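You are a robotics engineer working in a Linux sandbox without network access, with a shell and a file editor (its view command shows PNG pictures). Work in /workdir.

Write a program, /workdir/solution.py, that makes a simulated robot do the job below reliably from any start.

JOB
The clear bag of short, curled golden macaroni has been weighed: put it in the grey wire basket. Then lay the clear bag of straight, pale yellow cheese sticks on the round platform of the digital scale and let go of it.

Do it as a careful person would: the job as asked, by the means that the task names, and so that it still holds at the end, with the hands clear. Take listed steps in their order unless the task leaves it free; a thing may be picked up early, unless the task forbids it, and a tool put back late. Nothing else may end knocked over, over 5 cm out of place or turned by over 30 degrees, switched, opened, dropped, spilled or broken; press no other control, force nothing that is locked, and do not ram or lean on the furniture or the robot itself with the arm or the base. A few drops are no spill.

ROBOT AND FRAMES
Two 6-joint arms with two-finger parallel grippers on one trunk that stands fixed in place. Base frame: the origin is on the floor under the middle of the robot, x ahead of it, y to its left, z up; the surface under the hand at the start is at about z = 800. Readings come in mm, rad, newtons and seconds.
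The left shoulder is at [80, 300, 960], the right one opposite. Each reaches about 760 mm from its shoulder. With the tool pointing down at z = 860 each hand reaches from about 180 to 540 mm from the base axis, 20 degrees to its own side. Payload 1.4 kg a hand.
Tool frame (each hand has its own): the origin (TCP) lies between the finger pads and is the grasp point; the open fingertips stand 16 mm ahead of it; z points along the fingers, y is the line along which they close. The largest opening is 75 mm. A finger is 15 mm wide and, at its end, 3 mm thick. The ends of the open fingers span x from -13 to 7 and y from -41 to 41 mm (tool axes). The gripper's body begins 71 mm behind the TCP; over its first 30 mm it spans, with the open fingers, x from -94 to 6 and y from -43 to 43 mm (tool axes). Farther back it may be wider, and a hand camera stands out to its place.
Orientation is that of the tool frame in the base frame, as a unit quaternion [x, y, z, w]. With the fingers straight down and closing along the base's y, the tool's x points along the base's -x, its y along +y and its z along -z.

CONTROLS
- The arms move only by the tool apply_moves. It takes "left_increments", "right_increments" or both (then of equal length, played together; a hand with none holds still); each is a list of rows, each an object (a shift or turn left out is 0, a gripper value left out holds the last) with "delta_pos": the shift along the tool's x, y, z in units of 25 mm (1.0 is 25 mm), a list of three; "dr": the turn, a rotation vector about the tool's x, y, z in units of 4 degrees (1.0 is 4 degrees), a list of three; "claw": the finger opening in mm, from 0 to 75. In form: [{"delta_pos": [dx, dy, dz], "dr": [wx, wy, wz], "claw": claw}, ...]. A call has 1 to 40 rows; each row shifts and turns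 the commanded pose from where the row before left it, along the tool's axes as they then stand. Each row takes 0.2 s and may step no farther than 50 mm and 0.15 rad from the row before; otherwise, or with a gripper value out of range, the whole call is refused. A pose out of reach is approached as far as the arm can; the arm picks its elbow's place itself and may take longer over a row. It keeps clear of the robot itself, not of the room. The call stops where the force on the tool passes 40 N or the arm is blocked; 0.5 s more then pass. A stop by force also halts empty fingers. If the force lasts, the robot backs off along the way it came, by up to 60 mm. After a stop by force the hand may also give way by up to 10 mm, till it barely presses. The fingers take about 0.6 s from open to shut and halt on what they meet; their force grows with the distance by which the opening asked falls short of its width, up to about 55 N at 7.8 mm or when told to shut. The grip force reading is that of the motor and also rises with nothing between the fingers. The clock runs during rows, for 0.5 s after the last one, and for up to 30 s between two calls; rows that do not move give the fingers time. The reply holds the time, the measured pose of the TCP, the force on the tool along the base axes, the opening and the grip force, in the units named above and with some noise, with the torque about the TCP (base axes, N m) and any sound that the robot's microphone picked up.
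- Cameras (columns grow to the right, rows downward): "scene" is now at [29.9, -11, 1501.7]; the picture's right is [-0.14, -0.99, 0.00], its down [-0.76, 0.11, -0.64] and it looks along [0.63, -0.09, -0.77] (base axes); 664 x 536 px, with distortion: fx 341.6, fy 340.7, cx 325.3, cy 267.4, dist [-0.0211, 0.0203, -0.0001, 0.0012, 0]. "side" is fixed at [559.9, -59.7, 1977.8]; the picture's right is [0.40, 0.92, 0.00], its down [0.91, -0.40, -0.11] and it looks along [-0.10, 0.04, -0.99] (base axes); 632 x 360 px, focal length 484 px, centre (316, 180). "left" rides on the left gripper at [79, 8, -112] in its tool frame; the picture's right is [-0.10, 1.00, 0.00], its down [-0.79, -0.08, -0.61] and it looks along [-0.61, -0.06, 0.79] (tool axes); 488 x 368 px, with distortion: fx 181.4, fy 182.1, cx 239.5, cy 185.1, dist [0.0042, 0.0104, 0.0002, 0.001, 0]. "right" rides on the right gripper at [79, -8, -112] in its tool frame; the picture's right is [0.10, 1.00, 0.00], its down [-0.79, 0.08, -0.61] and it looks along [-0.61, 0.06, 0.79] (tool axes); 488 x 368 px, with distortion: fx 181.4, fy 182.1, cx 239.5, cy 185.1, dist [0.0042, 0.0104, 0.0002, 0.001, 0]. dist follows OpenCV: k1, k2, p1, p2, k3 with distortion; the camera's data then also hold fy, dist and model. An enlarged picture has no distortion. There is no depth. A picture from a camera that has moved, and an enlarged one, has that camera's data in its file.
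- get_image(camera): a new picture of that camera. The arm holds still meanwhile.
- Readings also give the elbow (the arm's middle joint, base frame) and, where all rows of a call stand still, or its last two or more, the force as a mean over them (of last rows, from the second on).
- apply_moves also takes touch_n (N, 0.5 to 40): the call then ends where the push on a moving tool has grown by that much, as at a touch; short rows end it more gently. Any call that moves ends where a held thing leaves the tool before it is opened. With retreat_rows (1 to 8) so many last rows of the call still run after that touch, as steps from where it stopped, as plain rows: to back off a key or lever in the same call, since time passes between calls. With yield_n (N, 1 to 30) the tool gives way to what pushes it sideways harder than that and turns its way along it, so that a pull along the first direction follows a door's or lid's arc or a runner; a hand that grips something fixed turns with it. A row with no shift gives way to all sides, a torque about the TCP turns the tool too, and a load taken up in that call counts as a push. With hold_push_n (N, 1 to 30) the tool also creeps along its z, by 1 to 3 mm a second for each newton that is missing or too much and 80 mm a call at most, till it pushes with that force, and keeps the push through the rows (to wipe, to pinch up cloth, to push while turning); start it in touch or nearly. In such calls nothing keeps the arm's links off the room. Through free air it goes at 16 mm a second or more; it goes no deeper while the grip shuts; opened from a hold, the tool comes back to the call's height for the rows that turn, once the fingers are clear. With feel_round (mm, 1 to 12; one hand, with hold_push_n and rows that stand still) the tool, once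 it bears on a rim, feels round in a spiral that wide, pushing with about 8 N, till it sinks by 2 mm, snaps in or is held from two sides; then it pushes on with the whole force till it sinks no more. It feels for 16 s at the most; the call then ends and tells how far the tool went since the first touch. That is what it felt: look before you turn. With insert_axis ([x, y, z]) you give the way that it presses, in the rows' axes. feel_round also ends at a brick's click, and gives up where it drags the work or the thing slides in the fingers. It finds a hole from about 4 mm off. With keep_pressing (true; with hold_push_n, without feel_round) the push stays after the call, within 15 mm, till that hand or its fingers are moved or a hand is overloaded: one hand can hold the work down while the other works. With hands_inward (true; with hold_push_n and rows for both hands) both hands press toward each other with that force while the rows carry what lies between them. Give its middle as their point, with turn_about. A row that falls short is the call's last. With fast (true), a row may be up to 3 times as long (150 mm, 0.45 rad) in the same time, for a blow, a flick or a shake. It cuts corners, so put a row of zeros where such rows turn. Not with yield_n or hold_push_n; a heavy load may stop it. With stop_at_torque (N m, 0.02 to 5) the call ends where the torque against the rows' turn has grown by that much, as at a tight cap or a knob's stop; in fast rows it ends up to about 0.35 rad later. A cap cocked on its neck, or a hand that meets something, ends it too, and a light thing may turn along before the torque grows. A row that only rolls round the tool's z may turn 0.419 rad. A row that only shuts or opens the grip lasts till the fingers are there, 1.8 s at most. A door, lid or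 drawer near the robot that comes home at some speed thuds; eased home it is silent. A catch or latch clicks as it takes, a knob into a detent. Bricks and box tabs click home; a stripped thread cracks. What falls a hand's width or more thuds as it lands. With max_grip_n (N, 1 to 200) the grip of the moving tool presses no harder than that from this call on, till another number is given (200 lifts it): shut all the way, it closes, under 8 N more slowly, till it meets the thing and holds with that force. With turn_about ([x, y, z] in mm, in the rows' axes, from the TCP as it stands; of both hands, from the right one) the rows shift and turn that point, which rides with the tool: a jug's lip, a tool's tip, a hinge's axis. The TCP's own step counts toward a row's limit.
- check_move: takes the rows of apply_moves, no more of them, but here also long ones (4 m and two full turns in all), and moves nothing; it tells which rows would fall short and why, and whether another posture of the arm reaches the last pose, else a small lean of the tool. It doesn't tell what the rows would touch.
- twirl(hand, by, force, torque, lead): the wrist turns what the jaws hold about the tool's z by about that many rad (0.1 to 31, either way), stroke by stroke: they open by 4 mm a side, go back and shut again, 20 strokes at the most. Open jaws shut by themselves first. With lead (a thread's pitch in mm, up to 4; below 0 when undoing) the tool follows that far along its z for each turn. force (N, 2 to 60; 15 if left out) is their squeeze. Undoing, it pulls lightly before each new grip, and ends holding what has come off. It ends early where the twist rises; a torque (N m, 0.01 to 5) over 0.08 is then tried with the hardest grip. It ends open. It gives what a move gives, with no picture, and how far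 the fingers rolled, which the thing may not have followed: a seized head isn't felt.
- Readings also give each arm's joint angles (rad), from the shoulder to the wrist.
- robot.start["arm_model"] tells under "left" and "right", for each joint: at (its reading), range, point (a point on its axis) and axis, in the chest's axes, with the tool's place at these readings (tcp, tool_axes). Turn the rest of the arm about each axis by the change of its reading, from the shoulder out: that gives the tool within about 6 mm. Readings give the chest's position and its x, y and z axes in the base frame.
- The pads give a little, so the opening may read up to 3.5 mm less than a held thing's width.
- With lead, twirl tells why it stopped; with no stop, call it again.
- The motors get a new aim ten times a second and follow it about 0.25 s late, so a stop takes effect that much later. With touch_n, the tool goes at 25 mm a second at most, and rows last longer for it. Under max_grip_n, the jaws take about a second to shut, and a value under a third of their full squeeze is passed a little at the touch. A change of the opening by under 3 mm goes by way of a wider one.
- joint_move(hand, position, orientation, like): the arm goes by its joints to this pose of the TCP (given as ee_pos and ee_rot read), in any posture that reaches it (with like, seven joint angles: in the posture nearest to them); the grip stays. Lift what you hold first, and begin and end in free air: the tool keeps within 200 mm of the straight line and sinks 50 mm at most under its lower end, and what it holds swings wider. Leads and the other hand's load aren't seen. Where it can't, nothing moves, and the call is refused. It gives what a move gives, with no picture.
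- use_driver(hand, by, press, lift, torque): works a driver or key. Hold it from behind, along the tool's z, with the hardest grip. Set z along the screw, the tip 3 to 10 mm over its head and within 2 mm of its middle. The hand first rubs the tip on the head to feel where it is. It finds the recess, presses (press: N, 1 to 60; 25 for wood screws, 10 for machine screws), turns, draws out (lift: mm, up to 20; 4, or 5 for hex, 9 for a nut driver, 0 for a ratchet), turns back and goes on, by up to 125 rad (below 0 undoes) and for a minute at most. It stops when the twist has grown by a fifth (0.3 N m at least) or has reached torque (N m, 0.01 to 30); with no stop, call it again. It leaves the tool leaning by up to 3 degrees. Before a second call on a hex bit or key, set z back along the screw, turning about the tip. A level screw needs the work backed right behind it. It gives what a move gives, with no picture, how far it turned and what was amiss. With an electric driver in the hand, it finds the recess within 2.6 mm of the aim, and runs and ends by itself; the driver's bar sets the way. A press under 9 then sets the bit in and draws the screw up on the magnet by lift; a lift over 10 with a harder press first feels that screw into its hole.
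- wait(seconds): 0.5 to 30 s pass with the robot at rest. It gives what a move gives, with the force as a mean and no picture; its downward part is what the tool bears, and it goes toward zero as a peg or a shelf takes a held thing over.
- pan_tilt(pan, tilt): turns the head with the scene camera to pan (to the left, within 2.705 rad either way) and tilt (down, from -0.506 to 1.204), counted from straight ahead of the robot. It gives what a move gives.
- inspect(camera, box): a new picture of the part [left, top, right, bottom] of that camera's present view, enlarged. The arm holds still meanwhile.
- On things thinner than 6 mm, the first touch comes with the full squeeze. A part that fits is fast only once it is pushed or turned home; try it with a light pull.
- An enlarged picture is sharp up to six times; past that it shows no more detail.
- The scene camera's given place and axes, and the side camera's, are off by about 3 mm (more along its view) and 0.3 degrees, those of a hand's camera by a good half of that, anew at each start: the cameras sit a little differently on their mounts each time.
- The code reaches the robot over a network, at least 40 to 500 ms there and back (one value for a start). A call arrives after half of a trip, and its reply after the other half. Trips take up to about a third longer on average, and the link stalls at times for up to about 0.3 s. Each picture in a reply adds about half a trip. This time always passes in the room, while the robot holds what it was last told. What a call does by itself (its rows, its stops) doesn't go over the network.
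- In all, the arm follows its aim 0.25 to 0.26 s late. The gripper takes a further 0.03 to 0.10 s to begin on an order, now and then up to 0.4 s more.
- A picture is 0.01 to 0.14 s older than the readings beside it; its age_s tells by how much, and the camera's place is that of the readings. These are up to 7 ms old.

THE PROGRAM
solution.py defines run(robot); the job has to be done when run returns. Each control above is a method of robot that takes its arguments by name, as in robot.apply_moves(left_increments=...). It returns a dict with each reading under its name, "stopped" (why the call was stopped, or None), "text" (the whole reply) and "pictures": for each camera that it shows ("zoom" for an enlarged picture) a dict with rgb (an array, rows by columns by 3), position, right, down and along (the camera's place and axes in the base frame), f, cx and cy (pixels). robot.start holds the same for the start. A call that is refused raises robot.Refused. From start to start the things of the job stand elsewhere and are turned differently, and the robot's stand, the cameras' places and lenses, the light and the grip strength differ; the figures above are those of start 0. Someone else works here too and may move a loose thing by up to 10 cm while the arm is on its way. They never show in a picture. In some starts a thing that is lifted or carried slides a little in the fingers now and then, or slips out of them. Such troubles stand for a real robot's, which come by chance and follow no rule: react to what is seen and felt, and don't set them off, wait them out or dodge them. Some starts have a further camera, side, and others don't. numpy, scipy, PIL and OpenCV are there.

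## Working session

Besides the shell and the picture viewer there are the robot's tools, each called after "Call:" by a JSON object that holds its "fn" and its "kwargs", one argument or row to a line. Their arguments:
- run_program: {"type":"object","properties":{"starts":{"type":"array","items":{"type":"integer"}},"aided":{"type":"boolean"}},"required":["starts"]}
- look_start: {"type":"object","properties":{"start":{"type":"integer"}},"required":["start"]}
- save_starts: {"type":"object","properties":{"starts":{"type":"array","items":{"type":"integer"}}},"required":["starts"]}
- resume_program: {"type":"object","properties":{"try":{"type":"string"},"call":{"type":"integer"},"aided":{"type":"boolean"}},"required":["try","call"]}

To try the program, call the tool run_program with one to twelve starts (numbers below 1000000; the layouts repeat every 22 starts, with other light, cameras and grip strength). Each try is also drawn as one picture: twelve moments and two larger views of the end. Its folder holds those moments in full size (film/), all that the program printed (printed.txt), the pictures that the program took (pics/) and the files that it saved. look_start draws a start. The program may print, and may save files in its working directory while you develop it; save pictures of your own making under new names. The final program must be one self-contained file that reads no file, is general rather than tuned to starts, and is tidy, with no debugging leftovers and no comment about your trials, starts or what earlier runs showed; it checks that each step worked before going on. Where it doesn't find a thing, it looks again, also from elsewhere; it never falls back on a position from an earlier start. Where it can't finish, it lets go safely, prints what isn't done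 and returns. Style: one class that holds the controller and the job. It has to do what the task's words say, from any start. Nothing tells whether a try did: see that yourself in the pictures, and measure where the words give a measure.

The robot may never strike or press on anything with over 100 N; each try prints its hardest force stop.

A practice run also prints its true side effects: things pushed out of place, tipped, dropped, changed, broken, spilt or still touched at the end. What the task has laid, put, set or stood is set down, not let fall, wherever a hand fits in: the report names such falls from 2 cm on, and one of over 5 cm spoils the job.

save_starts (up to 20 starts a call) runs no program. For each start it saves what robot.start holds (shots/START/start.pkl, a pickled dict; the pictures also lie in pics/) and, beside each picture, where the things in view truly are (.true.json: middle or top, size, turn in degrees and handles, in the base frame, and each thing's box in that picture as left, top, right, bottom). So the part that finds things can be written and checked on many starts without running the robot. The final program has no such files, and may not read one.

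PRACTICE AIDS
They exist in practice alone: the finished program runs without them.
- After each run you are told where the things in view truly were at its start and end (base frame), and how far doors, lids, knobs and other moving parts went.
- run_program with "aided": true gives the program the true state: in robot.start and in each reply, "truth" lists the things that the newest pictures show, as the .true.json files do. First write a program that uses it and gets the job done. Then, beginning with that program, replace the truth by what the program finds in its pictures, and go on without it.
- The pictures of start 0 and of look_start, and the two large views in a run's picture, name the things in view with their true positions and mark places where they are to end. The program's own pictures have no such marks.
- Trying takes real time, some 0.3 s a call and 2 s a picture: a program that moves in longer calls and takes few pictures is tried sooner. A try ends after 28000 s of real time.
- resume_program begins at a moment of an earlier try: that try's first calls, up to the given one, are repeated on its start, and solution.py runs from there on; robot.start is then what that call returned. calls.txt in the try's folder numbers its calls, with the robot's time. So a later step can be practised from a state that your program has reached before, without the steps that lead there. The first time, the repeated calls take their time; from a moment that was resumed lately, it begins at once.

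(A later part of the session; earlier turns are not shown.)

Call:
{"fn": "run_program", "kwargs": {
  "starts": [1,2,3,4,5,6,7,8,11,13,18,19],
  "aided": false
}}

```text
start 1: the program ran to its end; ended at 304 s after 204 calls; force stops 0; side effects: none; picture: runs/021_start1/film.png
truly, at the start (base frame, mm): macaroni snack bag middle [565.0, -41.0, 851.0], turned -90.0 degrees; delivery basket middle [510.0, -280.0, 875.0], turned 0.0 degrees; cheese stick bag middle [504.0, 193.0, 813.0], turned 63.0 degrees; round scale platform middle [550.0, -50.0, 831.0], turned -90.0 degrees; tare key middle [450.0, -92.0, 826.0], slid to -0.0 (shut 0.0, open 2.0); power key middle [450.0, -69.0, 826.0], slid to -0.0 (shut 0.0, open 2.0); digital scale middle [520.0, -50.0, 814.0], turned -90.0 degrees; spiral cracker middle [711.0, -265.0, 816.0], turned -80.0 degrees; see-through lid middle [663.0, -491.0, 806.0], turned -42.0 degrees; spiral cracker middle [733.0, -262.0, 823.0], turned 29.0 degrees; spiral cracker middle [758.0, -311.0, 816.0], turned -5.0 degrees; spiral cracker middle [762.0, -285.0, 821.0], turned -20.0 degrees; spiral cracker middle [762.0, -261.0, 816.0], turned 10.0 degrees; spiral cracker middle [786.0, -279.0, 827.0], turned 5.0 degrees; spiral cracker middle [771.0, -447.0, 878.0], turned -118.0 degrees; round flowered jar middle [569.0, -668.0, 886.0], turned 110.0 degrees
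truly, at the end (base frame, mm): macaroni snack bag middle [569.0, -41.0, 848.0]; delivery basket middle [468.0, -231.0, 875.0], turned 0.0 degrees; cheese stick bag middle [495.0, 237.0, 811.0]; round scale platform middle [552.0, -50.0, 831.0], turned -88.0 degrees; digital scale middle [521.0, -50.0, 814.0], turned -90.0 degrees; power key middle [451.0, -69.0, 826.0], slid to -0.0 (shut 0.0, open 2.0); tare key middle [451.0, -92.0, 826.0], slid to -0.0 (shut 0.0, open 2.0); snack label middle [765.0, 47.0, 809.0], turned -80.0 degrees; label bowl middle [772.0, 43.0, 822.0], turned -90.0 degrees; snack label middle [770.0, 35.0, 809.0], turned -65.0 degrees; snack label middle [776.0, 41.0, 810.0], turned -112.0 degrees; label backing middle [776.0, 41.0, 810.0], turned -112.0 degrees; cracker bag middle [869.0, 151.0, 821.0], turned -96.0 degrees; cracker bag middle [877.0, 254.0, 819.0], turned -101.0 degrees; bucket lid middle [572.0, -672.0, 981.0], turned -90.0 degrees; cracker bag middle [907.0, 190.0, 861.0], turned -99.0 degrees
truly, parts that move: tare key slides from 0 (shut) to 2 (open) mm: -0 at the start, -0 to -0 on the way, -0 at the end; power key slides from 0 (shut) to 2 (open) mm: -0 at the start, -0 to -0 on the way, -0 at the end; tape roll turns from 0 (shut) to 360 (open) degrees: 0 at the start, 0 to 0 on the way, 0 at the end; second bag cabinet drawer slides from 0 (shut) to 455 (open) mm: 0 at the start, 0 to 0 on the way, 0 at the end

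start 2: the program ran to its end; ended at 498 s after 274 calls; force stops 0; side effects: none; picture: runs/021_start2/film.png
truly, at the start (base frame, mm): macaroni snack bag middle [565.0, 9.0, 851.0], turned -90.0 degrees; delivery basket middle [510.0, -230.0, 875.0], turned 0.0 degrees; cheese stick bag middle [518.0, 264.0, 813.0], turned -12.0 degrees; round scale platform middle [550.0, 0.0, 831.0], turned -90.0 degrees; tare key middle [450.0, -42.0, 826.0], slid to -0.0 (shut 0.0, open 2.0); power key middle [450.0, -19.0, 826.0], slid to -0.0 (shut 0.0, open 2.0); digital scale middle [520.0, 0.0, 814.0], turned -90.0 degrees; spiral cracker middle [711.0, -215.0, 816.0], turned -80.0 degrees; spiral cracker middle [733.0, -212.0, 823.0], turned 29.0 degrees; see-through lid middle [663.0, -441.0, 806.0], turned -42.0 degrees; spiral cracker middle [758.0, -261.0, 816.0], turned -5.0 degrees; spiral cracker middle [762.0, -235.0, 821.0], turned -20.0 degrees; spiral cracker middle [762.0, -211.0, 816.0], turned 10.0 degrees; spiral cracker middle [786.0, -229.0, 827.0], turned 5.0 degrees; zip bag bundle middle [797.0, -259.0, 806.0], turned -91.0 degrees; spiral cracker middle [771.0, -397.0, 878.0], turned -118.0 degrees
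truly, at the end (base frame, mm): macaroni snack bag middle [530.0, 17.0, 847.0]; delivery basket middle [510.0, -230.0, 875.0], turned 0.0 degrees; cheese stick bag middle [489.0, 262.0, 814.0]; round scale platform middle [552.0, 1.0, 831.0], turned -96.0 degrees; digital scale middle [522.0, 1.0, 814.0], turned -90.0 degrees; power key middle [452.0, -18.0, 826.0], slid to -0.0 (shut 0.0, open 2.0); tare key middle [452.0, -41.0, 826.0], slid to -0.0 (shut 0.0, open 2.0); snack label middle [765.0, 97.0, 809.0], turned -80.0 degrees; label bowl middle [772.0, 93.0, 822.0], turned -90.0 degrees; snack label middle [770.0, 85.0, 809.0], turned -65.0 degrees; snack label middle [776.0, 91.0, 810.0], turned -112.0 degrees; label backing middle [776.0, 91.0, 810.0], turned -112.0 degrees; bucket lid middle [572.0, -622.0, 981.0], turned -90.0 degrees; cracker bag middle [869.0, 201.0, 821.0], turned -96.0 degrees; round flowered jar middle [569.0, -618.0, 886.0], turned 110.0 degrees; cracker bag middle [877.0, 304.0, 819.0], turned -101.0 degrees
truly, parts that move: tare key slides from 0 (shut) to 2 (open) mm: -0 at the start, -0 to -0 on the way, -0 at the end; power key slides from 0 (shut) to 2 (open) mm: -0 at the start, -0 to -0 on the way, -0 at the end; tape roll turns from 0 (shut) to 360 (open) degrees: 0 at the start, 0 to 0 on the way, 0 at the end; second bag cabinet drawer slides from 0 (shut) to 455 (open) mm: 0 at the start, 0 to 0 on the way, 0 at the end

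start 3: the program ran to its end; ended at 396 s after 264 calls; force stops 0; side effects: none; picture: runs/021_start3/film.png
truly, at the start (base frame, mm): macaroni snack bag middle [565.0, 59.0, 851.0], turned -90.0 degrees; delivery basket middle [510.0, -180.0, 875.0], turned 0.0 degrees; cheese stick bag middle [502.0, 362.0, 813.0], turned 42.0 degrees; round scale platform middle [550.0, 50.0, 831.0], turned -90.0 degrees; round flowered jar middle [569.0, -568.0, 886.0], turned 110.0 degrees; bucket lid middle [572.0, -572.0, 981.0], turned -90.0 degrees; power key middle [450.0, 31.0, 826.0], slid to -0.0 (shut 0.0, open 2.0); digital scale middle [520.0, 50.0, 814.0], turned -90.0 degrees; see-through lid middle [663.0, -391.0, 806.0], turned -42.0 degrees; tare key middle [450.0, 8.0, 826.0], slid to -0.0 (shut 0.0, open 2.0); spiral cracker middle [771.0, -347.0, 878.0], turned -118.0 degrees; spiral cracker middle [778.0, -375.0, 870.0], turned -113.0 degrees; snack label middle [765.0, 147.0, 809.0], turned -80.0 degrees; spiral cracker middle [784.0, -362.0, 899.0], turned -104.0 degrees; spiral cracker middle [789.0, -399.0, 893.0], turned 24.0 degrees; spiral cracker middle [787.0, -373.0, 844.0], turned 129.0 degrees
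truly, at the end (base frame, mm): macaroni snack bag middle [561.0, 42.0, 849.0]; delivery basket middle [510.0, -180.0, 875.0], turned 0.0 degrees; cheese stick bag middle [519.0, 376.0, 812.0]; round scale platform middle [550.0, 51.0, 831.0], turned -87.0 degrees; bucket lid middle [572.0, -572.0, 981.0], turned -90.0 degrees; digital scale middle [521.0, 51.0, 814.0], turned -90.0 degrees; label backing middle [764.0, 149.0, 808.0], turned -30.0 degrees; snack label middle [765.0, 147.0, 809.0], turned -80.0 degrees; round flowered jar middle [569.0, -568.0, 886.0], turned 110.0 degrees; power key middle [451.0, 32.0, 826.0], slid to -0.0 (shut 0.0, open 2.0); cracker bag middle [877.0, 354.0, 819.0], turned -101.0 degrees; label bowl middle [772.0, 143.0, 822.0], turned -90.0 degrees; snack label middle [770.0, 135.0, 809.0], turned -65.0 degrees; snack label middle [776.0, 141.0, 810.0], turned -112.0 degrees; label backing middle [776.0, 141.0, 810.0], turned -112.0 degrees; cracker bag middle [869.0, 251.0, 821.0], turned -96.0 degrees
truly, parts that move: power key slides from 0 (shut) to 2 (open) mm: -0 at the start, -0 to -0 on the way, -0 at the end; tare key slides from 0 (shut) to 2 (open) mm: -0 at the start, -0 to -0 on the way, -0 at the end; second bag cabinet drawer slides from 0 (shut) to 455 (open) mm: 0 at the start, 0 to 0 on the way, 0 at the end

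start 4: the program ran to its end; ended at 434 s after 273 calls; force stops 0; side effects: none; picture: runs/021_start4/film.png
truly, at the start (base frame, mm): macaroni snack bag middle [515.0, 9.0, 851.0], turned -90.0 degrees; delivery basket middle [460.0, -230.0, 875.0], turned 0.0 degrees; cheese stick bag middle [503.0, 233.0, 813.0], turned 52.0 degrees; round scale platform middle [500.0, 0.0, 831.0], turned -90.0 degrees; tare key middle [400.0, -42.0, 826.0], slid to -0.0 (shut 0.0, open 2.0); power key middle [400.0, -19.0, 826.0], slid to -0.0 (shut 0.0, open 2.0); digital scale middle [470.0, 0.0, 814.0], turned -90.0 degrees; spiral cracker middle [661.0, -215.0, 816.0], turned -80.0 degrees; spiral cracker middle [683.0, -212.0, 823.0], turned 29.0 degrees; see-through lid middle [613.0, -441.0, 806.0], turned -42.0 degrees; spiral cracker middle [708.0, -261.0, 816.0], turned -5.0 degrees; spiral cracker middle [712.0, -235.0, 821.0], turned -20.0 degrees; spiral cracker middle [712.0, -211.0, 816.0], turned 10.0 degrees; spiral cracker middle [736.0, -229.0, 827.0], turned 5.0 degrees; zip bag bundle middle [747.0, -259.0, 806.0], turned -91.0 degrees; spiral cracker middle [755.0, -226.0, 821.0], turned -70.0 degrees
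truly, at the end (base frame, mm): macaroni snack bag middle [483.0, 14.0, 849.0]; delivery basket middle [431.0, -238.0, 875.0], turned 0.0 degrees; cheese stick bag middle [499.0, 247.0, 816.0]; round scale platform middle [502.0, 2.0, 831.0], turned -94.0 degrees; digital scale middle [471.0, 1.0, 814.0], turned -90.0 degrees; label backing middle [714.0, 99.0, 808.0], turned -30.0 degrees; snack label middle [715.0, 97.0, 809.0], turned -80.0 degrees; label backing middle [715.0, 97.0, 809.0], turned -80.0 degrees; label bowl middle [722.0, 93.0, 822.0], turned -90.0 degrees; snack label middle [720.0, 85.0, 809.0], turned -65.0 degrees; snack label middle [726.0, 91.0, 810.0], turned -112.0 degrees; label backing middle [726.0, 91.0, 810.0], turned -112.0 degrees; power key middle [402.0, -18.0, 826.0], slid to -0.0 (shut 0.0, open 2.0); bucket lid middle [522.0, -622.0, 981.0], turned -90.0 degrees; cracker bag middle [819.0, 201.0, 821.0], turned -96.0 degrees; tare key middle [402.0, -41.0, 826.0], slid to -0.0 (shut 0.0, open 2.0)
truly, parts that move: tare key slides from 0 (shut) to 2 (open) mm: -0 at the start, -0 to -0 on the way, -0 at the end; power key slides from 0 (shut) to 2 (open) mm: -0 at the start, -0 to -0 on the way, -0 at the end; tape roll turns from 0 (shut) to 360 (open) degrees: 0 at the start, 0 to 0 on the way, 0 at the end; second bag cabinet drawer slides from 0 (shut) to 455 (open) mm: 0 at the start, 0 to 0 on the way, 0 at the end

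start 5: the program ran to its end; ended at 450 s after 275 calls; force stops 0; side effects: none; picture: runs/021_start5/film.png
truly, at the start (base frame, mm): macaroni snack bag middle [565.0, 9.0, 851.0], turned -90.0 degrees; delivery basket middle [510.0, -230.0, 875.0], turned 0.0 degrees; cheese stick bag middle [588.0, 212.0, 813.0], turned -130.0 degrees; round scale platform middle [550.0, 0.0, 831.0], turned -90.0 degrees; tare key middle [450.0, -42.0, 826.0], slid to -0.0 (shut 0.0, open 2.0); power key middle [450.0, -19.0, 826.0], slid to -0.0 (shut 0.0, open 2.0); digital scale middle [520.0, 0.0, 814.0], turned -90.0 degrees; spiral cracker middle [711.0, -215.0, 816.0], turned -80.0 degrees; spiral cracker middle [733.0, -212.0, 823.0], turned 29.0 degrees; see-through lid middle [663.0, -441.0, 806.0], turned -42.0 degrees; spiral cracker middle [758.0, -261.0, 816.0], turned -5.0 degrees; spiral cracker middle [762.0, -235.0, 821.0], turned -20.0 degrees; spiral cracker middle [762.0, -211.0, 816.0], turned 10.0 degrees; spiral cracker middle [786.0, -229.0, 827.0], turned 5.0 degrees; zip bag bundle middle [797.0, -259.0, 806.0], turned -91.0 degrees; spiral cracker middle [771.0, -397.0, 878.0], turned -118.0 degrees
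truly, at the end (base frame, mm): macaroni snack bag middle [557.0, 2.0, 849.0]; delivery basket middle [510.0, -230.0, 875.0], turned 0.0 degrees; cheese stick bag middle [565.0, 194.0, 811.0]; round scale platform middle [551.0, 2.0, 831.0], turned -72.0 degrees; digital scale middle [522.0, 1.0, 814.0], turned -90.0 degrees; snack label middle [765.0, 97.0, 809.0], turned -80.0 degrees; power key middle [452.0, -19.0, 826.0], slid to -0.0 (shut 0.0, open 2.0); label bowl middle [772.0, 93.0, 822.0], turned -90.0 degrees; snack label middle [770.0, 85.0, 809.0], turned -65.0 degrees; snack label middle [776.0, 91.0, 810.0], turned -112.0 degrees; label backing middle [776.0, 91.0, 810.0], turned -112.0 degrees; tare key middle [452.0, -42.0, 826.0], slid to -0.0 (shut 0.0, open 2.0); cracker bag middle [869.0, 201.0, 821.0], turned -96.0 degrees; cracker bag middle [877.0, 304.0, 819.0], turned -101.0 degrees; cracker bag middle [907.0, 240.0, 861.0], turned -99.0 degrees; bucket lid middle [572.0, -622.0, 981.0], turned -90.0 degrees
truly, parts that move: tare key slides from 0 (shut) to 2 (open) mm: -0 at the start, -0 to -0 on the way, -0 at the end; power key slides from 0 (shut) to 2 (open) mm: -0 at the start, -0 to -0 on the way, -0 at the end; tape roll turns from 0 (shut) to 360 (open) degrees: 0 at the start, 0 to 0 on the way, 0 at the end; second bag cabinet drawer slides from 0 (shut) to 455 (open) mm: 0 at the start, 0 to 0 on the way, 0 at the end

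start 6: the program ran to its end; ended at 505 s after 279 calls; force stops 0; side effects: none; picture: runs/021_start6/film.png
truly, at the start (base frame, mm): macaroni snack bag middle [615.0, 9.0, 851.0], turned -90.0 degrees; delivery basket middle [561.0, -230.0, 875.0], turned 0.0 degrees; cheese stick bag middle [596.0, 169.0, 813.0], turned 10.0 degrees; round scale platform middle [600.0, 0.0, 831.0], turned -90.0 degrees; tare key middle [500.0, -42.0, 826.0], slid to -0.0 (shut 0.0, open 2.0); power key middle [500.0, -19.0, 826.0], slid to -0.0 (shut 0.0, open 2.0); digital scale middle [570.0, 0.0, 814.0], turned -90.0 degrees; see-through lid middle [713.0, -441.0, 806.0], turned -42.0 degrees; round flowered jar middle [619.0, -618.0, 886.0], turned 110.0 degrees
truly, at the end (base frame, mm): macaroni snack bag middle [603.0, -18.0, 848.0]; delivery basket middle [561.0, -230.0, 875.0], turned 0.0 degrees; cheese stick bag middle [569.0, 229.0, 813.0]; round scale platform middle [603.0, 2.0, 831.0], turned -89.0 degrees; digital scale middle [572.0, 1.0, 814.0], turned -90.0 degrees; power key middle [502.0, -18.0, 826.0], slid to -0.0 (shut 0.0, open 2.0); tare key middle [502.0, -41.0, 826.0], slid to -0.0 (shut 0.0, open 2.0); snack label middle [815.0, 97.0, 809.0], turned -80.0 degrees; label bowl middle [822.0, 93.0, 822.0], turned -90.0 degrees; snack label middle [820.0, 85.0, 809.0], turned -65.0 degrees; snack label middle [826.0, 91.0, 810.0], turned -112.0 degrees; label backing middle [826.0, 91.0, 810.0], turned -112.0 degrees; cracker bag middle [919.0, 201.0, 821.0], turned -96.0 degrees; cracker bag middle [927.0, 304.0, 819.0], turned -101.0 degrees; cracker bag middle [957.0, 240.0, 861.0], turned -99.0 degrees; tape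 dispenser middle [873.0, -6.0, 822.0], turned -86.0 degrees
truly, parts that move: tare key slides from 0 (shut) to 2 (open) mm: -0 at the start, -0 to -0 on the way, -0 at the end; power key slides from 0 (shut) to 2 (open) mm: -0 at the start, -0 to -0 on the way, -0 at the end; tape roll turns from 0 (shut) to 360 (open) degrees: 0 at the start, 0 to 0 on the way, 0 at the end; second bag cabinet drawer slides from 0 (shut) to 455 (open) mm: 0 at the start, 0 to 0 on the way, 0 at the end

start 7: the program ran to its end; ended at 436 s after 265 calls; force stops 0; side effects: none; picture: runs/021_start7/film.png
truly, at the start (base frame, mm): macaroni snack bag middle [565.0, 9.0, 851.0], turned -90.0 degrees; delivery basket middle [510.0, -230.0, 875.0], turned 0.0 degrees; cheese stick bag middle [514.0, 293.0, 813.0], turned -24.0 degrees; round scale platform middle [550.0, 0.0, 831.0], turned -90.0 degrees; tare key middle [450.0, -42.0, 826.0], slid to -0.0 (shut 0.0, open 2.0); power key middle [450.0, -19.0, 826.0], slid to -0.0 (shut 0.0, open 2.0); digital scale middle [520.0, 0.0, 814.0], turned -90.0 degrees; spiral cracker middle [711.0, -215.0, 816.0], turned -80.0 degrees; spiral cracker middle [733.0, -212.0, 823.0], turned 29.0 degrees; see-through lid middle [663.0, -441.0, 806.0], turned -42.0 degrees; spiral cracker middle [758.0, -261.0, 816.0], turned -5.0 degrees; spiral cracker middle [762.0, -235.0, 821.0], turned -20.0 degrees; spiral cracker middle [762.0, -211.0, 816.0], turned 10.0 degrees; spiral cracker middle [786.0, -229.0, 827.0], turned 5.0 degrees; zip bag bundle middle [797.0, -259.0, 806.0], turned -91.0 degrees; spiral cracker middle [771.0, -397.0, 878.0], turned -118.0 degrees
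truly, at the end (base frame, mm): macaroni snack bag middle [559.0, 22.0, 850.0]; delivery basket middle [510.0, -230.0, 875.0], turned 0.0 degrees; cheese stick bag middle [481.0, 247.0, 810.0]; round scale platform middle [552.0, 3.0, 831.0], turned -68.0 degrees; digital scale middle [522.0, 1.0, 814.0], turned -90.0 degrees; power key middle [452.0, -18.0, 826.0], slid to -0.0 (shut 0.0, open 2.0); tare key middle [452.0, -41.0, 826.0], slid to -0.0 (shut 0.0, open 2.0); snack label middle [765.0, 97.0, 809.0], turned -80.0 degrees; label bowl middle [772.0, 93.0, 822.0], turned -90.0 degrees; snack label middle [770.0, 85.0, 809.0], turned -65.0 degrees; snack label middle [776.0, 91.0, 810.0], turned -112.0 degrees; label backing middle [776.0, 91.0, 810.0], turned -112.0 degrees; bucket lid middle [572.0, -622.0, 981.0], turned -90.0 degrees; cracker bag middle [869.0, 201.0, 821.0], turned -96.0 degrees; round flowered jar middle [569.0, -618.0, 886.0], turned 110.0 degrees; cracker bag middle [877.0, 304.0, 819.0], turned -101.0 degrees
truly, parts that move: tare key slides from 0 (shut) to 2 (open) mm: -0 at the start, -0 to -0 on the way, -0 at the end; power key slides from 0 (shut) to 2 (open) mm: -0 at the start, -0 to -0 on the way, -0 at the end; tape roll turns from 0 (shut) to 360 (open) degrees: 0 at the start, 0 to 0 on the way, 0 at the end; second bag cabinet drawer slides from 0 (shut) to 455 (open) mm: 0 at the start, 0 to 0 on the way, 0 at the end

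start 8: the program ran to its end; ended at 461 s after 251 calls; force stops 0; side effects: none; picture: runs/021_start8/film.png
truly, at the start (base frame, mm): macaroni snack bag middle [565.0, 9.0, 851.0], turned -90.0 degrees; delivery basket middle [510.0, -230.0, 875.0], turned 0.0 degrees; cheese stick bag middle [512.0, 246.0, 813.0], turned -55.0 degrees; round scale platform middle [550.0, 0.0, 831.0], turned -90.0 degrees; tare key middle [450.0, -42.0, 826.0], slid to -0.0 (shut 0.0, open 2.0); power key middle [450.0, -19.0, 826.0], slid to -0.0 (shut 0.0, open 2.0); digital scale middle [520.0, 0.0, 814.0], turned -90.0 degrees; spiral cracker middle [711.0, -215.0, 816.0], turned -80.0 degrees; spiral cracker middle [733.0, -212.0, 823.0], turned 29.0 degrees; see-through lid middle [663.0, -441.0, 806.0], turned -42.0 degrees; spiral cracker middle [758.0, -261.0, 816.0], turned -5.0 degrees; spiral cracker middle [762.0, -235.0, 821.0], turned -20.0 degrees; spiral cracker middle [762.0, -211.0, 816.0], turned 10.0 degrees; cracker crumb middle [745.0, -376.0, 803.0], turned -90.0 degrees; spiral cracker middle [786.0, -229.0, 827.0], turned 5.0 degrees; zip bag bundle middle [797.0, -259.0, 806.0], turned -91.0 degrees
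truly, at the end (base frame, mm): macaroni snack bag middle [503.0, 79.0, 834.0]; delivery basket middle [510.0, -230.0, 875.0], turned 0.0 degrees; cheese stick bag middle [496.0, 255.0, 812.0]; round scale platform middle [552.0, 0.0, 831.0], turned -133.0 degrees; digital scale middle [521.0, 1.0, 814.0], turned -90.0 degrees; power key middle [451.0, -18.0, 826.0], slid to -0.0 (shut 0.0, open 2.0); tare key middle [451.0, -41.0, 826.0], slid to -0.0 (shut 0.0, open 2.0); snack label middle [765.0, 97.0, 809.0], turned -80.0 degrees; label bowl middle [772.0, 93.0, 822.0], turned -90.0 degrees; snack label middle [770.0, 85.0, 809.0], turned -65.0 degrees; snack label middle [776.0, 91.0, 810.0], turned -112.0 degrees; label backing middle [776.0, 91.0, 810.0], turned -112.0 degrees; bucket lid middle [572.0, -622.0, 981.0], turned -90.0 degrees; round flowered jar middle [569.0, -618.0, 886.0], turned 110.0 degrees; cracker bag middle [869.0, 201.0, 821.0], turned -96.0 degrees; cracker bag middle [877.0, 304.0, 819.0], turned -101.0 degrees
truly, parts that move: tare key slides from 0 (shut) to 2 (open) mm: -0 at the start, -0 to -0 on the way, -0 at the end; power key slides from 0 (shut) to 2 (open) mm: -0 at the start, -0 to -0 on the way, -0 at the end; tape roll turns from 0 (shut) to 360 (open) degrees: 0 at the start, 0 to 0 on the way, 0 at the end; second bag cabinet drawer slides from 0 (shut) to 455 (open) mm: 0 at the start, 0 to 0 on the way, 0 at the end

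start 11: the program ran to its end; ended at 394 s after 256 calls; force stops 0; side effects: none; picture: runs/021_start11/film.png
truly, at the start (base frame, mm): macaroni snack bag middle [565.0, 9.0, 851.0], turned -90.0 degrees; delivery basket middle [510.0, -230.0, 875.0], turned 0.0 degrees; cheese stick bag middle [503.0, 180.0, 813.0], turned 101.0 degrees; round scale platform middle [550.0, 0.0, 831.0], turned -90.0 degrees; tare key middle [450.0, -42.0, 826.0], slid to -0.0 (shut 0.0, open 2.0); power key middle [450.0, -19.0, 826.0], slid to -0.0 (shut 0.0, open 2.0); digital scale middle [520.0, 0.0, 814.0], turned -90.0 degrees; spiral cracker middle [711.0, -215.0, 816.0], turned -80.0 degrees; spiral cracker middle [733.0, -212.0, 823.0], turned 29.0 degrees; see-through lid middle [663.0, -441.0, 806.0], turned -42.0 degrees; spiral cracker middle [758.0, -261.0, 816.0], turned -5.0 degrees; spiral cracker middle [762.0, -235.0, 821.0], turned -20.0 degrees; spiral cracker middle [762.0, -211.0, 816.0], turned 10.0 degrees; spiral cracker middle [786.0, -229.0, 827.0], turned 5.0 degrees; zip bag bundle middle [797.0, -259.0, 806.0], turned -91.0 degrees; spiral cracker middle [771.0, -397.0, 878.0], turned -118.0 degrees
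truly, at the end (base frame, mm): macaroni snack bag middle [579.0, 11.0, 849.0]; delivery basket middle [510.0, -230.0, 875.0], turned 0.0 degrees; cheese stick bag middle [499.0, 170.0, 816.0]; round scale platform middle [550.0, 1.0, 831.0], turned -95.0 degrees; digital scale middle [521.0, 0.0, 814.0], turned -90.0 degrees; power key middle [451.0, -19.0, 826.0], slid to -0.0 (shut 0.0, open 2.0); tare key middle [451.0, -42.0, 826.0], slid to -0.0 (shut 0.0, open 2.0); snack label middle [765.0, 97.0, 809.0], turned -80.0 degrees; label bowl middle [772.0, 93.0, 822.0], turned -90.0 degrees; snack label middle [770.0, 85.0, 809.0], turned -65.0 degrees; snack label middle [776.0, 91.0, 810.0], turned -112.0 degrees; label backing middle [776.0, 91.0, 810.0], turned -112.0 degrees; cracker bag middle [869.0, 201.0, 821.0], turned -96.0 degrees; bucket lid middle [572.0, -622.0, 981.0], turned -90.0 degrees; tape dispenser middle [823.0, -6.0, 822.0], turned -86.0 degrees; round flowered jar middle [569.0, -618.0, 886.0], turned 110.0 degrees
truly, parts that move: tare key slides from 0 (shut) to 2 (open) mm: -0 at the start, -0 to -0 on the way, -0 at the end; power key slides from 0 (shut) to 2 (open) mm: -0 at the start, -0 to -0 on the way, -0 at the end; tape roll turns from 0 (shut) to 360 (open) degrees: 0 at the start, 0 to 0 on the way, 0 at the end; second bag cabinet drawer slides from 0 (shut) to 455 (open) mm: 0 at the start, 0 to 0 on the way, 0 at the end

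start 13: the program ran to its end; ended at 377 s after 239 calls; force stops 0; side effects: macaroni bag was dropped, not set down; macaroni snack bag was let fall 7 cm into its place; picture: runs/021_start13/film.png
truly, at the start (base frame, mm): macaroni snack bag middle [515.0, 9.0, 851.0], turned -90.0 degrees; delivery basket middle [460.0, -230.0, 875.0], turned 0.0 degrees; cheese stick bag middle [479.0, 164.0, 813.0], turned -119.0 degrees; round scale platform middle [500.0, 0.0, 831.0], turned -90.0 degrees; tare key middle [400.0, -42.0, 826.0], slid to -0.0 (shut 0.0, open 2.0); power key middle [400.0, -19.0, 826.0], slid to -0.0 (shut 0.0, open 2.0); digital scale middle [470.0, 0.0, 814.0], turned -90.0 degrees; spiral cracker middle [661.0, -215.0, 816.0], turned -80.0 degrees; spiral cracker middle [683.0, -212.0, 823.0], turned 29.0 degrees; see-through lid middle [613.0, -441.0, 806.0], turned -42.0 degrees; spiral cracker middle [708.0, -261.0, 816.0], turned -5.0 degrees; spiral cracker middle [712.0, -235.0, 821.0], turned -20.0 degrees; spiral cracker middle [712.0, -211.0, 816.0], turned 10.0 degrees; spiral cracker middle [736.0, -229.0, 827.0], turned 5.0 degrees; zip bag bundle middle [747.0, -259.0, 806.0], turned -91.0 degrees; spiral cracker middle [755.0, -226.0, 821.0], turned -70.0 degrees
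truly, at the end (base frame, mm): macaroni snack bag middle [504.0, -23.0, 851.0]; delivery basket middle [460.0, -230.0, 875.0], turned 0.0 degrees; cheese stick bag middle [474.0, 190.0, 813.0]; round scale platform middle [501.0, 2.0, 831.0], turned -93.0 degrees; digital scale middle [471.0, 1.0, 814.0], turned -90.0 degrees; power key middle [401.0, -19.0, 826.0], slid to -0.0 (shut 0.0, open 2.0); tare key middle [401.0, -42.0, 826.0], slid to -0.0 (shut 0.0, open 2.0); label backing middle [714.0, 99.0, 808.0], turned -30.0 degrees; snack label middle [715.0, 97.0, 809.0], turned -80.0 degrees; label backing middle [715.0, 97.0, 809.0], turned -80.0 degrees; bucket lid middle [522.0, -622.0, 981.0], turned -90.0 degrees; label bowl middle [722.0, 93.0, 822.0], turned -90.0 degrees; snack label middle [720.0, 85.0, 809.0], turned -65.0 degrees; snack label middle [726.0, 91.0, 810.0], turned -112.0 degrees; label backing middle [726.0, 91.0, 810.0], turned -112.0 degrees; round flowered jar middle [519.0, -618.0, 886.0], turned 110.0 degrees
truly, parts that move: tare key slides from 0 (shut) to 2 (open) mm: -0 at the start, -0 to -0 on the way, -0 at the end; power key slides from 0 (shut) to 2 (open) mm: -0 at the start, -0 to -0 on the way, -0 at the end; second bag cabinet drawer slides from 0 (shut) to 455 (open) mm: 0 at the start, 0 to 0 on the way, 0 at the end

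start 18: the program ran to its end; ended at 499 s after 268 calls; force stops 0; side effects: none; picture: runs/021_start18/film.png
truly, at the start (base frame, mm): macaroni snack bag middle [565.0, 9.0, 851.0], turned -90.0 degrees; delivery basket middle [461.0, -189.0, 875.0], turned -178.0 degrees; cheese stick bag middle [599.0, 168.0, 813.0], turned -87.0 degrees; round scale platform middle [550.0, 0.0, 831.0], turned -90.0 degrees; tare key middle [450.0, -42.0, 826.0], slid to -0.0 (shut 0.0, open 2.0); power key middle [450.0, -19.0, 826.0], slid to -0.0 (shut 0.0, open 2.0); digital scale middle [520.0, 0.0, 814.0], turned -90.0 degrees; spiral cracker middle [711.0, -215.0, 816.0], turned -80.0 degrees; spiral cracker middle [733.0, -212.0, 823.0], turned 29.0 degrees; see-through lid middle [663.0, -441.0, 806.0], turned -42.0 degrees; spiral cracker middle [758.0, -261.0, 816.0], turned -5.0 degrees; spiral cracker middle [762.0, -235.0, 821.0], turned -20.0 degrees; spiral cracker middle [762.0, -211.0, 816.0], turned 10.0 degrees; spiral cracker middle [786.0, -229.0, 827.0], turned 5.0 degrees; zip bag bundle middle [797.0, -259.0, 806.0], turned -91.0 degrees; spiral cracker middle [805.0, -226.0, 821.0], turned -70.0 degrees
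truly, at the end (base frame, mm): macaroni snack bag middle [537.0, 8.0, 849.0]; delivery basket middle [461.0, -189.0, 875.0], turned -178.0 degrees; cheese stick bag middle [577.0, 129.0, 815.0]; round scale platform middle [552.0, -1.0, 831.0], turned -95.0 degrees; digital scale middle [522.0, 0.0, 814.0], turned -90.0 degrees; power key middle [452.0, -19.0, 826.0], slid to -0.0 (shut 0.0, open 2.0); snack label middle [765.0, 97.0, 809.0], turned -80.0 degrees; label bowl middle [772.0, 93.0, 822.0], turned -90.0 degrees; snack label middle [770.0, 85.0, 809.0], turned -65.0 degrees; snack label middle [776.0, 91.0, 810.0], turned -112.0 degrees; label backing middle [776.0, 91.0, 810.0], turned -112.0 degrees; tare key middle [452.0, -42.0, 826.0], slid to -0.0 (shut 0.0, open 2.0); cracker bag middle [869.0, 201.0, 821.0], turned -96.0 degrees; tape dispenser middle [823.0, -6.0, 822.0], turned -86.0 degrees; tape roll middle [838.0, -5.0, 833.0], turned to 0.0 degrees (shut 0.0, open 360.0); cracker bag middle [907.0, 240.0, 861.0], turned -99.0 degrees
truly, parts that move: tare key slides from 0 (shut) to 2 (open) mm: -0 at the start, -0 to -0 on the way, -0 at the end; power key slides from 0 (shut) to 2 (open) mm: -0 at the start, -0 to -0 on the way, -0 at the end; tape roll turns from 0 (shut) to 360 (open) degrees: 0 at the start, 0 to 0 on the way, 0 at the end; second bag cabinet drawer slides from 0 (shut) to 455 (open) mm: 0 at the start, 0 to 0 on the way, 0 at the end

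start 19: the program ran to its end; ended at 384 s after 248 calls; force stops 0; side effects: none; picture: runs/021_start19/film.png
truly, at the start (base frame, mm): macaroni snack bag middle [565.0, 9.0, 851.0], turned -90.0 degrees; delivery basket middle [510.0, -230.0, 875.0], turned 0.0 degrees; cheese stick bag middle [660.0, 322.0, 813.0], turned -3.0 degrees; round scale platform middle [550.0, 0.0, 831.0], turned -90.0 degrees; tare key middle [450.0, -42.0, 826.0], slid to -0.0 (shut 0.0, open 2.0); power key middle [450.0, -19.0, 826.0], slid to -0.0 (shut 0.0, open 2.0); digital scale middle [520.0, 0.0, 814.0], turned -90.0 degrees; spiral cracker middle [711.0, -215.0, 816.0], turned -80.0 degrees; spiral cracker middle [733.0, -212.0, 823.0], turned 29.0 degrees; see-through lid middle [663.0, -441.0, 806.0], turned -42.0 degrees; spiral cracker middle [758.0, -261.0, 816.0], turned -5.0 degrees; spiral cracker middle [762.0, -235.0, 821.0], turned -20.0 degrees; spiral cracker middle [762.0, -211.0, 816.0], turned 10.0 degrees; spiral cracker middle [786.0, -229.0, 827.0], turned 5.0 degrees; zip bag bundle middle [797.0, -259.0, 806.0], turned -91.0 degrees; spiral cracker middle [771.0, -397.0, 878.0], turned -118.0 degrees
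truly, at the end (base frame, mm): macaroni snack bag middle [624.0, -42.0, 834.0]; delivery basket middle [510.0, -230.0, 875.0], turned 0.0 degrees; cheese stick bag middle [621.0, 352.0, 812.0]; round scale platform middle [551.0, 2.0, 831.0], turned -78.0 degrees; cracker bag middle [877.0, 304.0, 819.0], turned -101.0 degrees; cracker bag middle [869.0, 201.0, 821.0], turned -96.0 degrees; cracker bag middle [907.0, 240.0, 861.0], turned -99.0 degrees; snack label middle [765.0, 97.0, 809.0], turned -80.0 degrees; label bowl middle [772.0, 93.0, 822.0], turned -90.0 degrees; snack label middle [776.0, 91.0, 810.0], turned -112.0 degrees; label backing middle [776.0, 91.0, 810.0], turned -112.0 degrees; snack label middle [770.0, 85.0, 809.0], turned -65.0 degrees; bucket lid middle [572.0, -622.0, 981.0], turned -90.0 degrees; digital scale middle [521.0, 1.0, 814.0], turned -90.0 degrees; cracker bag middle [942.0, 120.0, 862.0], turned -81.0 degrees; round flowered jar middle [569.0, -618.0, 886.0], turned 110.0 degrees
truly, parts that move: tare key slides from 0 (shut) to 2 (open) mm: -0 at the start, -0 to -0 on the way, -0 at the end; power key slides from 0 (shut) to 2 (open) mm: -0 at the start, -0 to -0 on the way, -0 at the end; tape roll turns from 0 (shut) to 360 (open) degrees: 0 at the start, 0 to 0 on the way, 0 at the end; second bag cabinet drawer slides from 0 (shut) to 455 (open) mm: 0 at the start, 0 to 0 on the way, 0 at the end
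```

```bash
cd /workdir; for f in runs/021_*/endur.txt; do s=$(echo $f | sed 's/.*start//; s/\/.*//'); sed "s/^/s$s /" $f; done | sort -k4,4n -k2,2 | cut -c1-130
```

```text
s1 macaroni bag the right arm is blocked
s1 chee 1 25 sup 800 lean 0 HELD 7.6 7.4 6.9 6.8 6.7 6.6 6.7 6.7 6.7 6.6 6.5 6.0 5.9 5.9 5.9
s11 chee 2 25 sup 800 lean 2 HELD 13.4 13.4 8.5 8.5 8.4 8.3 8.3 8.3 8.3 8.3 8.3 8.3 8.2 8.2 8.2
s13 chee 0 25 sup 800 lean 0 HELD 10.0 6.1 6.0 6.0 6.0 6.1 6.0 6.0 6.0 6.0 6.0 5.9 5.4 5.4 5.4
s18 chee 2 25 sup 800 lean 16 HELD 11.9 9.9 9.9 9.4 9.4 9.5 9.3 7.0 6.9 6.7 6.6 6.7 6.4 6.4 5.8
s19 chee 2 25 sup 800 lean 24 HELD 8.2 7.7 7.5 7.5 7.4 7.4 7.4 7.4 7.4 7.7 7.1 7.2 7.6 7.6 7.6
s2 chee 2 25 sup 800 lean 0 HELD 8.5 7.5 7.5 7.5 7.5 7.7 6.5 6.5 6.4 6.1 6.1 6.1 6.1 6.6 6.5
s3 chee 0 25 sup 800 lean 0 HELD 3.8 4.4 4.5 4.5 4.4 4.5 4.5 4.4 4.4 4.4 4.4 4.3 4.3 4.3 4.5
s4 chee 0 25 sup 800 lean 0 HELD 9.3 3.1 3.4 3.8 3.8 3.8 3.6 3.5 3.3 3.3 3.3 3.0 2.8 2.8 1.9
s5 chee 1 25 sup 800 lean 10 HELD 12.8 8.9 8.8 8.8 9.3 9.3 9.2 8.7 8.4 8.4 8.4 8.4 8.4 8.4 8.4
s6 chee 2 25 sup 800 lean 16 HELD 7.6 7.3 7.2 7.2 7.0 7.0 7.0 7.0 7.0 7.0 7.0 7.0 6.7 6.7 6.7
s7 chee 2 25 sup 800 lean 0 HELD 6.5 5.9 5.8 5.9 5.9 5.8 4.6 4.6 4.5 4.5 4.6 4.6 4.7 4.6 4.7
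s8 chee 0 25 sup 800 lean 0 HELD 6.8 4.0 4.0 4.0 4.0 4.0 4.3 4.4 5.2 5.2 5.8 5.7 5.7 7.9 3.3
s1 maca 1 25 sup 836 lean 50 HELD 4.9 4.6 4.6 4.7 5.0 5.1 5.1 5.0 5.0 5.0 5.0 5.0 5.0 5.0 4.7
s11 maca 0 25 sup 836 lean 30 HELD 7.8 6.5 6.9 6.5 6.4 6.4 5.1 4.2 4.1 4.2 3.0 2.0 2.2 2.3 2.6
s13 maca 2 25 sup 836 lean 18 HELD 8.4 8.0 8.0 7.9 8.0 7.9 7.9 7.9 7.9 7.9 7.8 7.8 7.8 7.8 7.8
s18 maca 2 25 sup 836 lean 30 HELD 10.2 6.0 6.9 6.9 6.8 6.8 6.8 6.4 6.5 6.5 6.5 6.5 6.5 6.5 6.8
s19 maca 0 25 sup 836 lean 28 LOST 3.2 1.1 0.1 0.1
s2 maca 0 25 sup 836 lean 30 HELD 7.2 5.5 4.9 4.6 4.8 4.7 4.9 4.9 4.7 4.7 4.7 3.6 3.9 3.7 3.7
s3 maca 0 25 sup 836 lean 34 HELD 5.9 4.7 4.3 3.7 3.2 3.1 2.9 3.2 3.1 3.1 3.0 2.8 2.5 2.5 2.5
s4 maca 0 25 sup 836 lean 20 HELD 8.8 5.8 5.8 5.7 5.6 5.7 5.2 5.2 5.1 5.1 5.2 5.1 5.1 5.2 5.1
s5 maca 0 25 sup 836 lean 30 HELD 7.9 7.8 5.0 5.0 4.9 5.1 5.1 4.9 4.6 4.6 4.6 4.6 4.7 4.7 5.0
s6 maca 1 25 sup 836 lean 36 HELD 8.4 8.4 7.4 5.7 5.3 4.5 4.5 4.1 4.0 4.0 3.4 3.4 2.2 2.3 2.3
s7 maca 2 25 sup 836 lean 32 HELD 7.3 6.9 7.0 6.8 6.8 6.8 6.8 6.8 6.7 6.7 6.7 6.9 6.3 6.4 6.7
s8 maca 2 25 sup 836 lean 28 HELD 10.5 8.2 8.2 8.3 8.5 8.5 8.0 8.0 7.9 8.1 8.3 8.3 8.1 7.4 7.5
s1 chee 2 35 sup 800 lean 0 HELD 10.3 8.0 8.0 7.9 8.0 8.1 8.1 8.1 8.1 8.1 8.1 7.5 7.5 7.5 7.4
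s11 chee 0 35 sup 800 lean 4 HELD 4.4 3.6 3.1 2.8 2.2 2.3 2.7 2.6 2.5 2.6 2.6 2.6 2.6 3.3 2.9
s13 chee 2 35 sup 800 lean 0 HELD 8.7 6.2 6.2 5.7 6.2 5.3 5.3 5.3 5.4 5.4 5.4 5.4 5.4 5.1 5.1
s18 chee 0 35 sup 800 lean 16 HELD 1.8 1.5 1.9 1.9 1.9 2.0 2.0 2.0 2.0 1.9 1.9 1.9 1.9 1.9 1.9
s19 chee 0 35 sup 800 lean 28 HELD 5.3 4.8 4.7 4.8 4.8 4.8 4.5 4.5 4.9 4.2 4.3 4.0 4.0 4.0 4.0
s2 chee 0 35 sup 800 lean 0 HELD 5.6 5.4 5.4 5.4 5.4 5.3 5.4 5.4 5.3 5.3 5.3 5.3 5.3 5.0 4.9
s3 chee 2 35 sup 800 lean 0 HELD 6.7 2.8 2.9 2.9 2.9 2.9 2.7 2.5 2.7 2.9 2.9 2.8 2.8 3.2 2.9
s4 chee 2 35 sup 800 lean 0 HELD 8.3 6.3 6.3 6.3 6.4 6.4 6.4 6.4 6.4 6.4 6.4 6.4 6.3 6.3 6.3
s5 chee 0 35 sup 800 lean 12 HELD 5.0 4.6 4.4 4.1 4.1 4.1 4.1 4.2 4.2 4.6 4.3 4.3 4.3 4.3 4.3
s6 chee 1 35 sup 800 lean 16 HELD 7.5 7.0 7.3 6.9 6.8 6.2 6.2 6.1 6.1 6.1 6.0 5.9 6.0 5.9 5.9
s7 chee 1 35 sup 800 lean 0 HELD 5.8 5.2 5.4 5.0 5.0 5.0 4.9 5.0 4.6 4.6 4.6 4.6 4.4 4.0 4.0
s8 chee 2 35 sup 800 lean 0 HELD 6.8 6.4 6.4 6.4 6.4 6.4 6.2 6.2 6.3 5.9 6.2 5.7 5.7 5.7 5.7
s1 maca 0 35 sup 836 lean 24 HELD 0.0 0.0
s11 maca 2 35 sup 836 lean 32 HELD 8.4 6.5 6.7 6.6 5.8 6.6 5.5 5.2 5.2 5.2 5.2 5.2 5.2 5.2 5.0
s13 maca 1 35 sup 836 lean 16 HELD 9.5 9.3 8.7 8.7 8.6 8.5 8.5 8.3 8.3 8.2 8.3 8.4 8.2 8.2 8.2
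s18 maca 0 35 sup 836 lean 34 HELD 6.4 5.9 5.8 5.6 5.1 5.2 4.9 4.9 4.3 4.3 4.6 4.7 4.6 4.3 4.2
s19 maca 2 35 sup 836 lean 32 HELD 7.6 6.8 6.8 6.6 6.5 6.6 6.6 6.8 6.3 6.5 6.5 6.5 6.5 6.4 6.3
s2 maca 2 35 sup 836 lean 26 HELD 6.7 6.0 6.0 6.0 6.0 6.0 5.7 5.7 5.7 5.8 5.5 5.6 5.6 5.6 5.5
s3 maca 2 35 sup 836 lean 34 HELD 8.2 8.0 7.8 7.9 7.9 7.9 8.0 7.7 7.7 7.7 7.7 7.6 7.7 7.6 7.6
s4 maca 1 35 sup 836 lean 20 HELD 6.4 3.6 3.7 3.7 3.7 4.0 3.8 4.0 3.7 4.0 4.8 4.2 4.7 4.7 4.6
s5 maca 1 35 sup 836 lean 28 HELD 7.7 6.6 6.6 6.2 6.2 6.2 6.2 6.2 5.8 5.9 6.2 6.1 6.1 5.6 6.1
s6 maca 2 35 sup 836 lean 36 HELD 7.2 6.9 6.3 6.2 6.3 6.0 6.0 5.9 6.0 5.9 6.0 5.4 4.9 4.7 4.7
s7 maca 1 35 sup 836 lean 32 HELD 8.5 7.8 7.7 7.8 7.8 7.9 7.9 8.0 7.9 7.8 7.7 7.7 7.7 7.7 6.1
s8 maca 1 35 sup 836 lean 28 HELD 9.4 8.4 8.1 8.1 8.2 8.2 8.3 8.2 8.2 8.2 8.3 8.3 8.4 8.1 5.7
s1 chee 0 200 sup 800 lean 2 HELD 6.7 6.1 4.5 4.4 3.5 3.3 3.5 3.5 3.4 3.4 3.2 3.5 3.4 3.4 3.2
s11 chee 1 200 sup 800 lean 2 HELD 6.9 6.8 6.8 6.2 6.2 6.1 6.1 6.2 6.3 6.4 6.4 6.4 6.6 6.5 6.5
s13 chee 1 200 sup 800 lean 0 HELD 7.2 6.6 6.6 6.7 6.3 6.3 6.3 6.3 6.1 6.3 6.3 6.3 6.3 6.2 6.2
s18 chee 1 200 sup 800 lean 16 HELD 6.7 5.8 5.8 3.1 2.4 2.4 2.2 2.2 2.1 2.1 2.3 2.3 2.2 2.2 2.0
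s19 chee 1 200 sup 800 lean 28 HELD 3.4 2.9 2.9 2.9 2.9 2.9 3.2 3.2 3.2 3.2 3.2 3.2 2.9 2.9 2.8
s2 chee 1 200 sup 800 lean 0 HELD 7.8 7.5 7.4 7.4 7.4 7.4 7.6 7.8 7.1 7.1 7.0 7.6 7.9 7.2 7.3
s3 chee 1 200 sup 800 lean 2 HELD 4.4 2.3 2.3 2.5 2.5 2.6 2.6 2.6 2.6 2.6 2.6 2.1 2.1 2.5 2.3
s4 chee 1 200 sup 800 lean 0 HELD 7.9 7.2 7.1 7.1 6.9 6.9 6.5 6.5 6.5 6.5 6.5 6.5 6.4 6.4 6.5
s5 chee 2 200 sup 800 lean 10 HELD 7.0 4.3 4.4 4.4 4.4 4.4 4.2 4.2 4.2 4.2 4.2 3.6 3.2 3.2 3.4
s6 chee 0 200 sup 800 lean 20 HELD 3.2 2.0 2.1 2.1 2.1 1.8 1.8 1.7 1.7 1.6 1.6 1.3 1.3 1.2 1.3
s7 chee 0 200 sup 800 lean 0 HELD 6.4 4.5 4.5 4.0 4.0 3.6 3.6 3.6 3.7 3.7 2.7 2.7 2.4 1.9 2.2
s8 chee 1 200 sup 800 lean 0 HELD 8.4 8.3 7.9 7.8 7.8 7.8 7.8 7.8 7.4 7.4 7.4 7.3 7.3 7.5 7.5
s11 maca 1 200 sup 836 lean 28 HELD 7.0 7.9 7.1 2.7 2.9 2.2 2.2 2.4 2.5 2.0 2.2 2.0 1.9 1.9 1.9
s13 maca 0 200 sup 836 lean 22 LOST 7.2 6.7 4.4 2.7 0.0 0.0
s18 maca 1 200 sup 836 lean 32 HELD 9.0 8.0 7.9 7.8 7.8 7.8 7.8 7.5 7.4 7.5 7.9 7.8 7.8 7.8 7.7
s19 maca 1 200 sup 836 lean 30 HELD 7.3 7.1 7.1 7.0 7.0 7.0 6.4 6.2 6.2 6.2 5.8 5.7 5.4 5.3 5.3
s2 maca 1 200 sup 836 lean 28 HELD 6.6 3.4 3.3 3.4 3.3 3.4 3.5 3.2 3.1 3.1 3.6 2.6 2.1 2.5 2.5
s3 maca 1 200 sup 836 lean 34 HELD 7.2 7.1 15.5 3.2 2.9 3.0 2.7 2.7 2.7 2.7 3.0 3.0 3.0 2.5 2.5
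s4 maca 2 200 sup 836 lean 18 HELD 2.6 2.2 1.5 1.5 1.5 1.5 1.5 1.5 1.6 1.7 1.6 1.6 1.6 1.6 1.7
s5 maca 2 200 sup 836 lean 30 HELD 7.4 7.0 6.7 6.7 6.7 6.7 6.7 6.7 6.7 6.7 6.7 6.7 6.7 6.6 6.7
s6 maca 0 200 sup 836 lean 38 HELD 6.6 6.2 3.0 2.7 2.3 2.3 2.2 1.9 2.1 1.4 1.7 1.4 1.9 2.0 1.5
s7 maca 0 200 sup 836 lean 30 HELD 7.4 6.9 3.2 3.9 3.4 3.7 3.9 3.0 2.9 2.7 2.4 2.6 2.6 2.2 2.1
s8 maca 0 200 sup 836 lean 30 HELD 3.4 0.4
```

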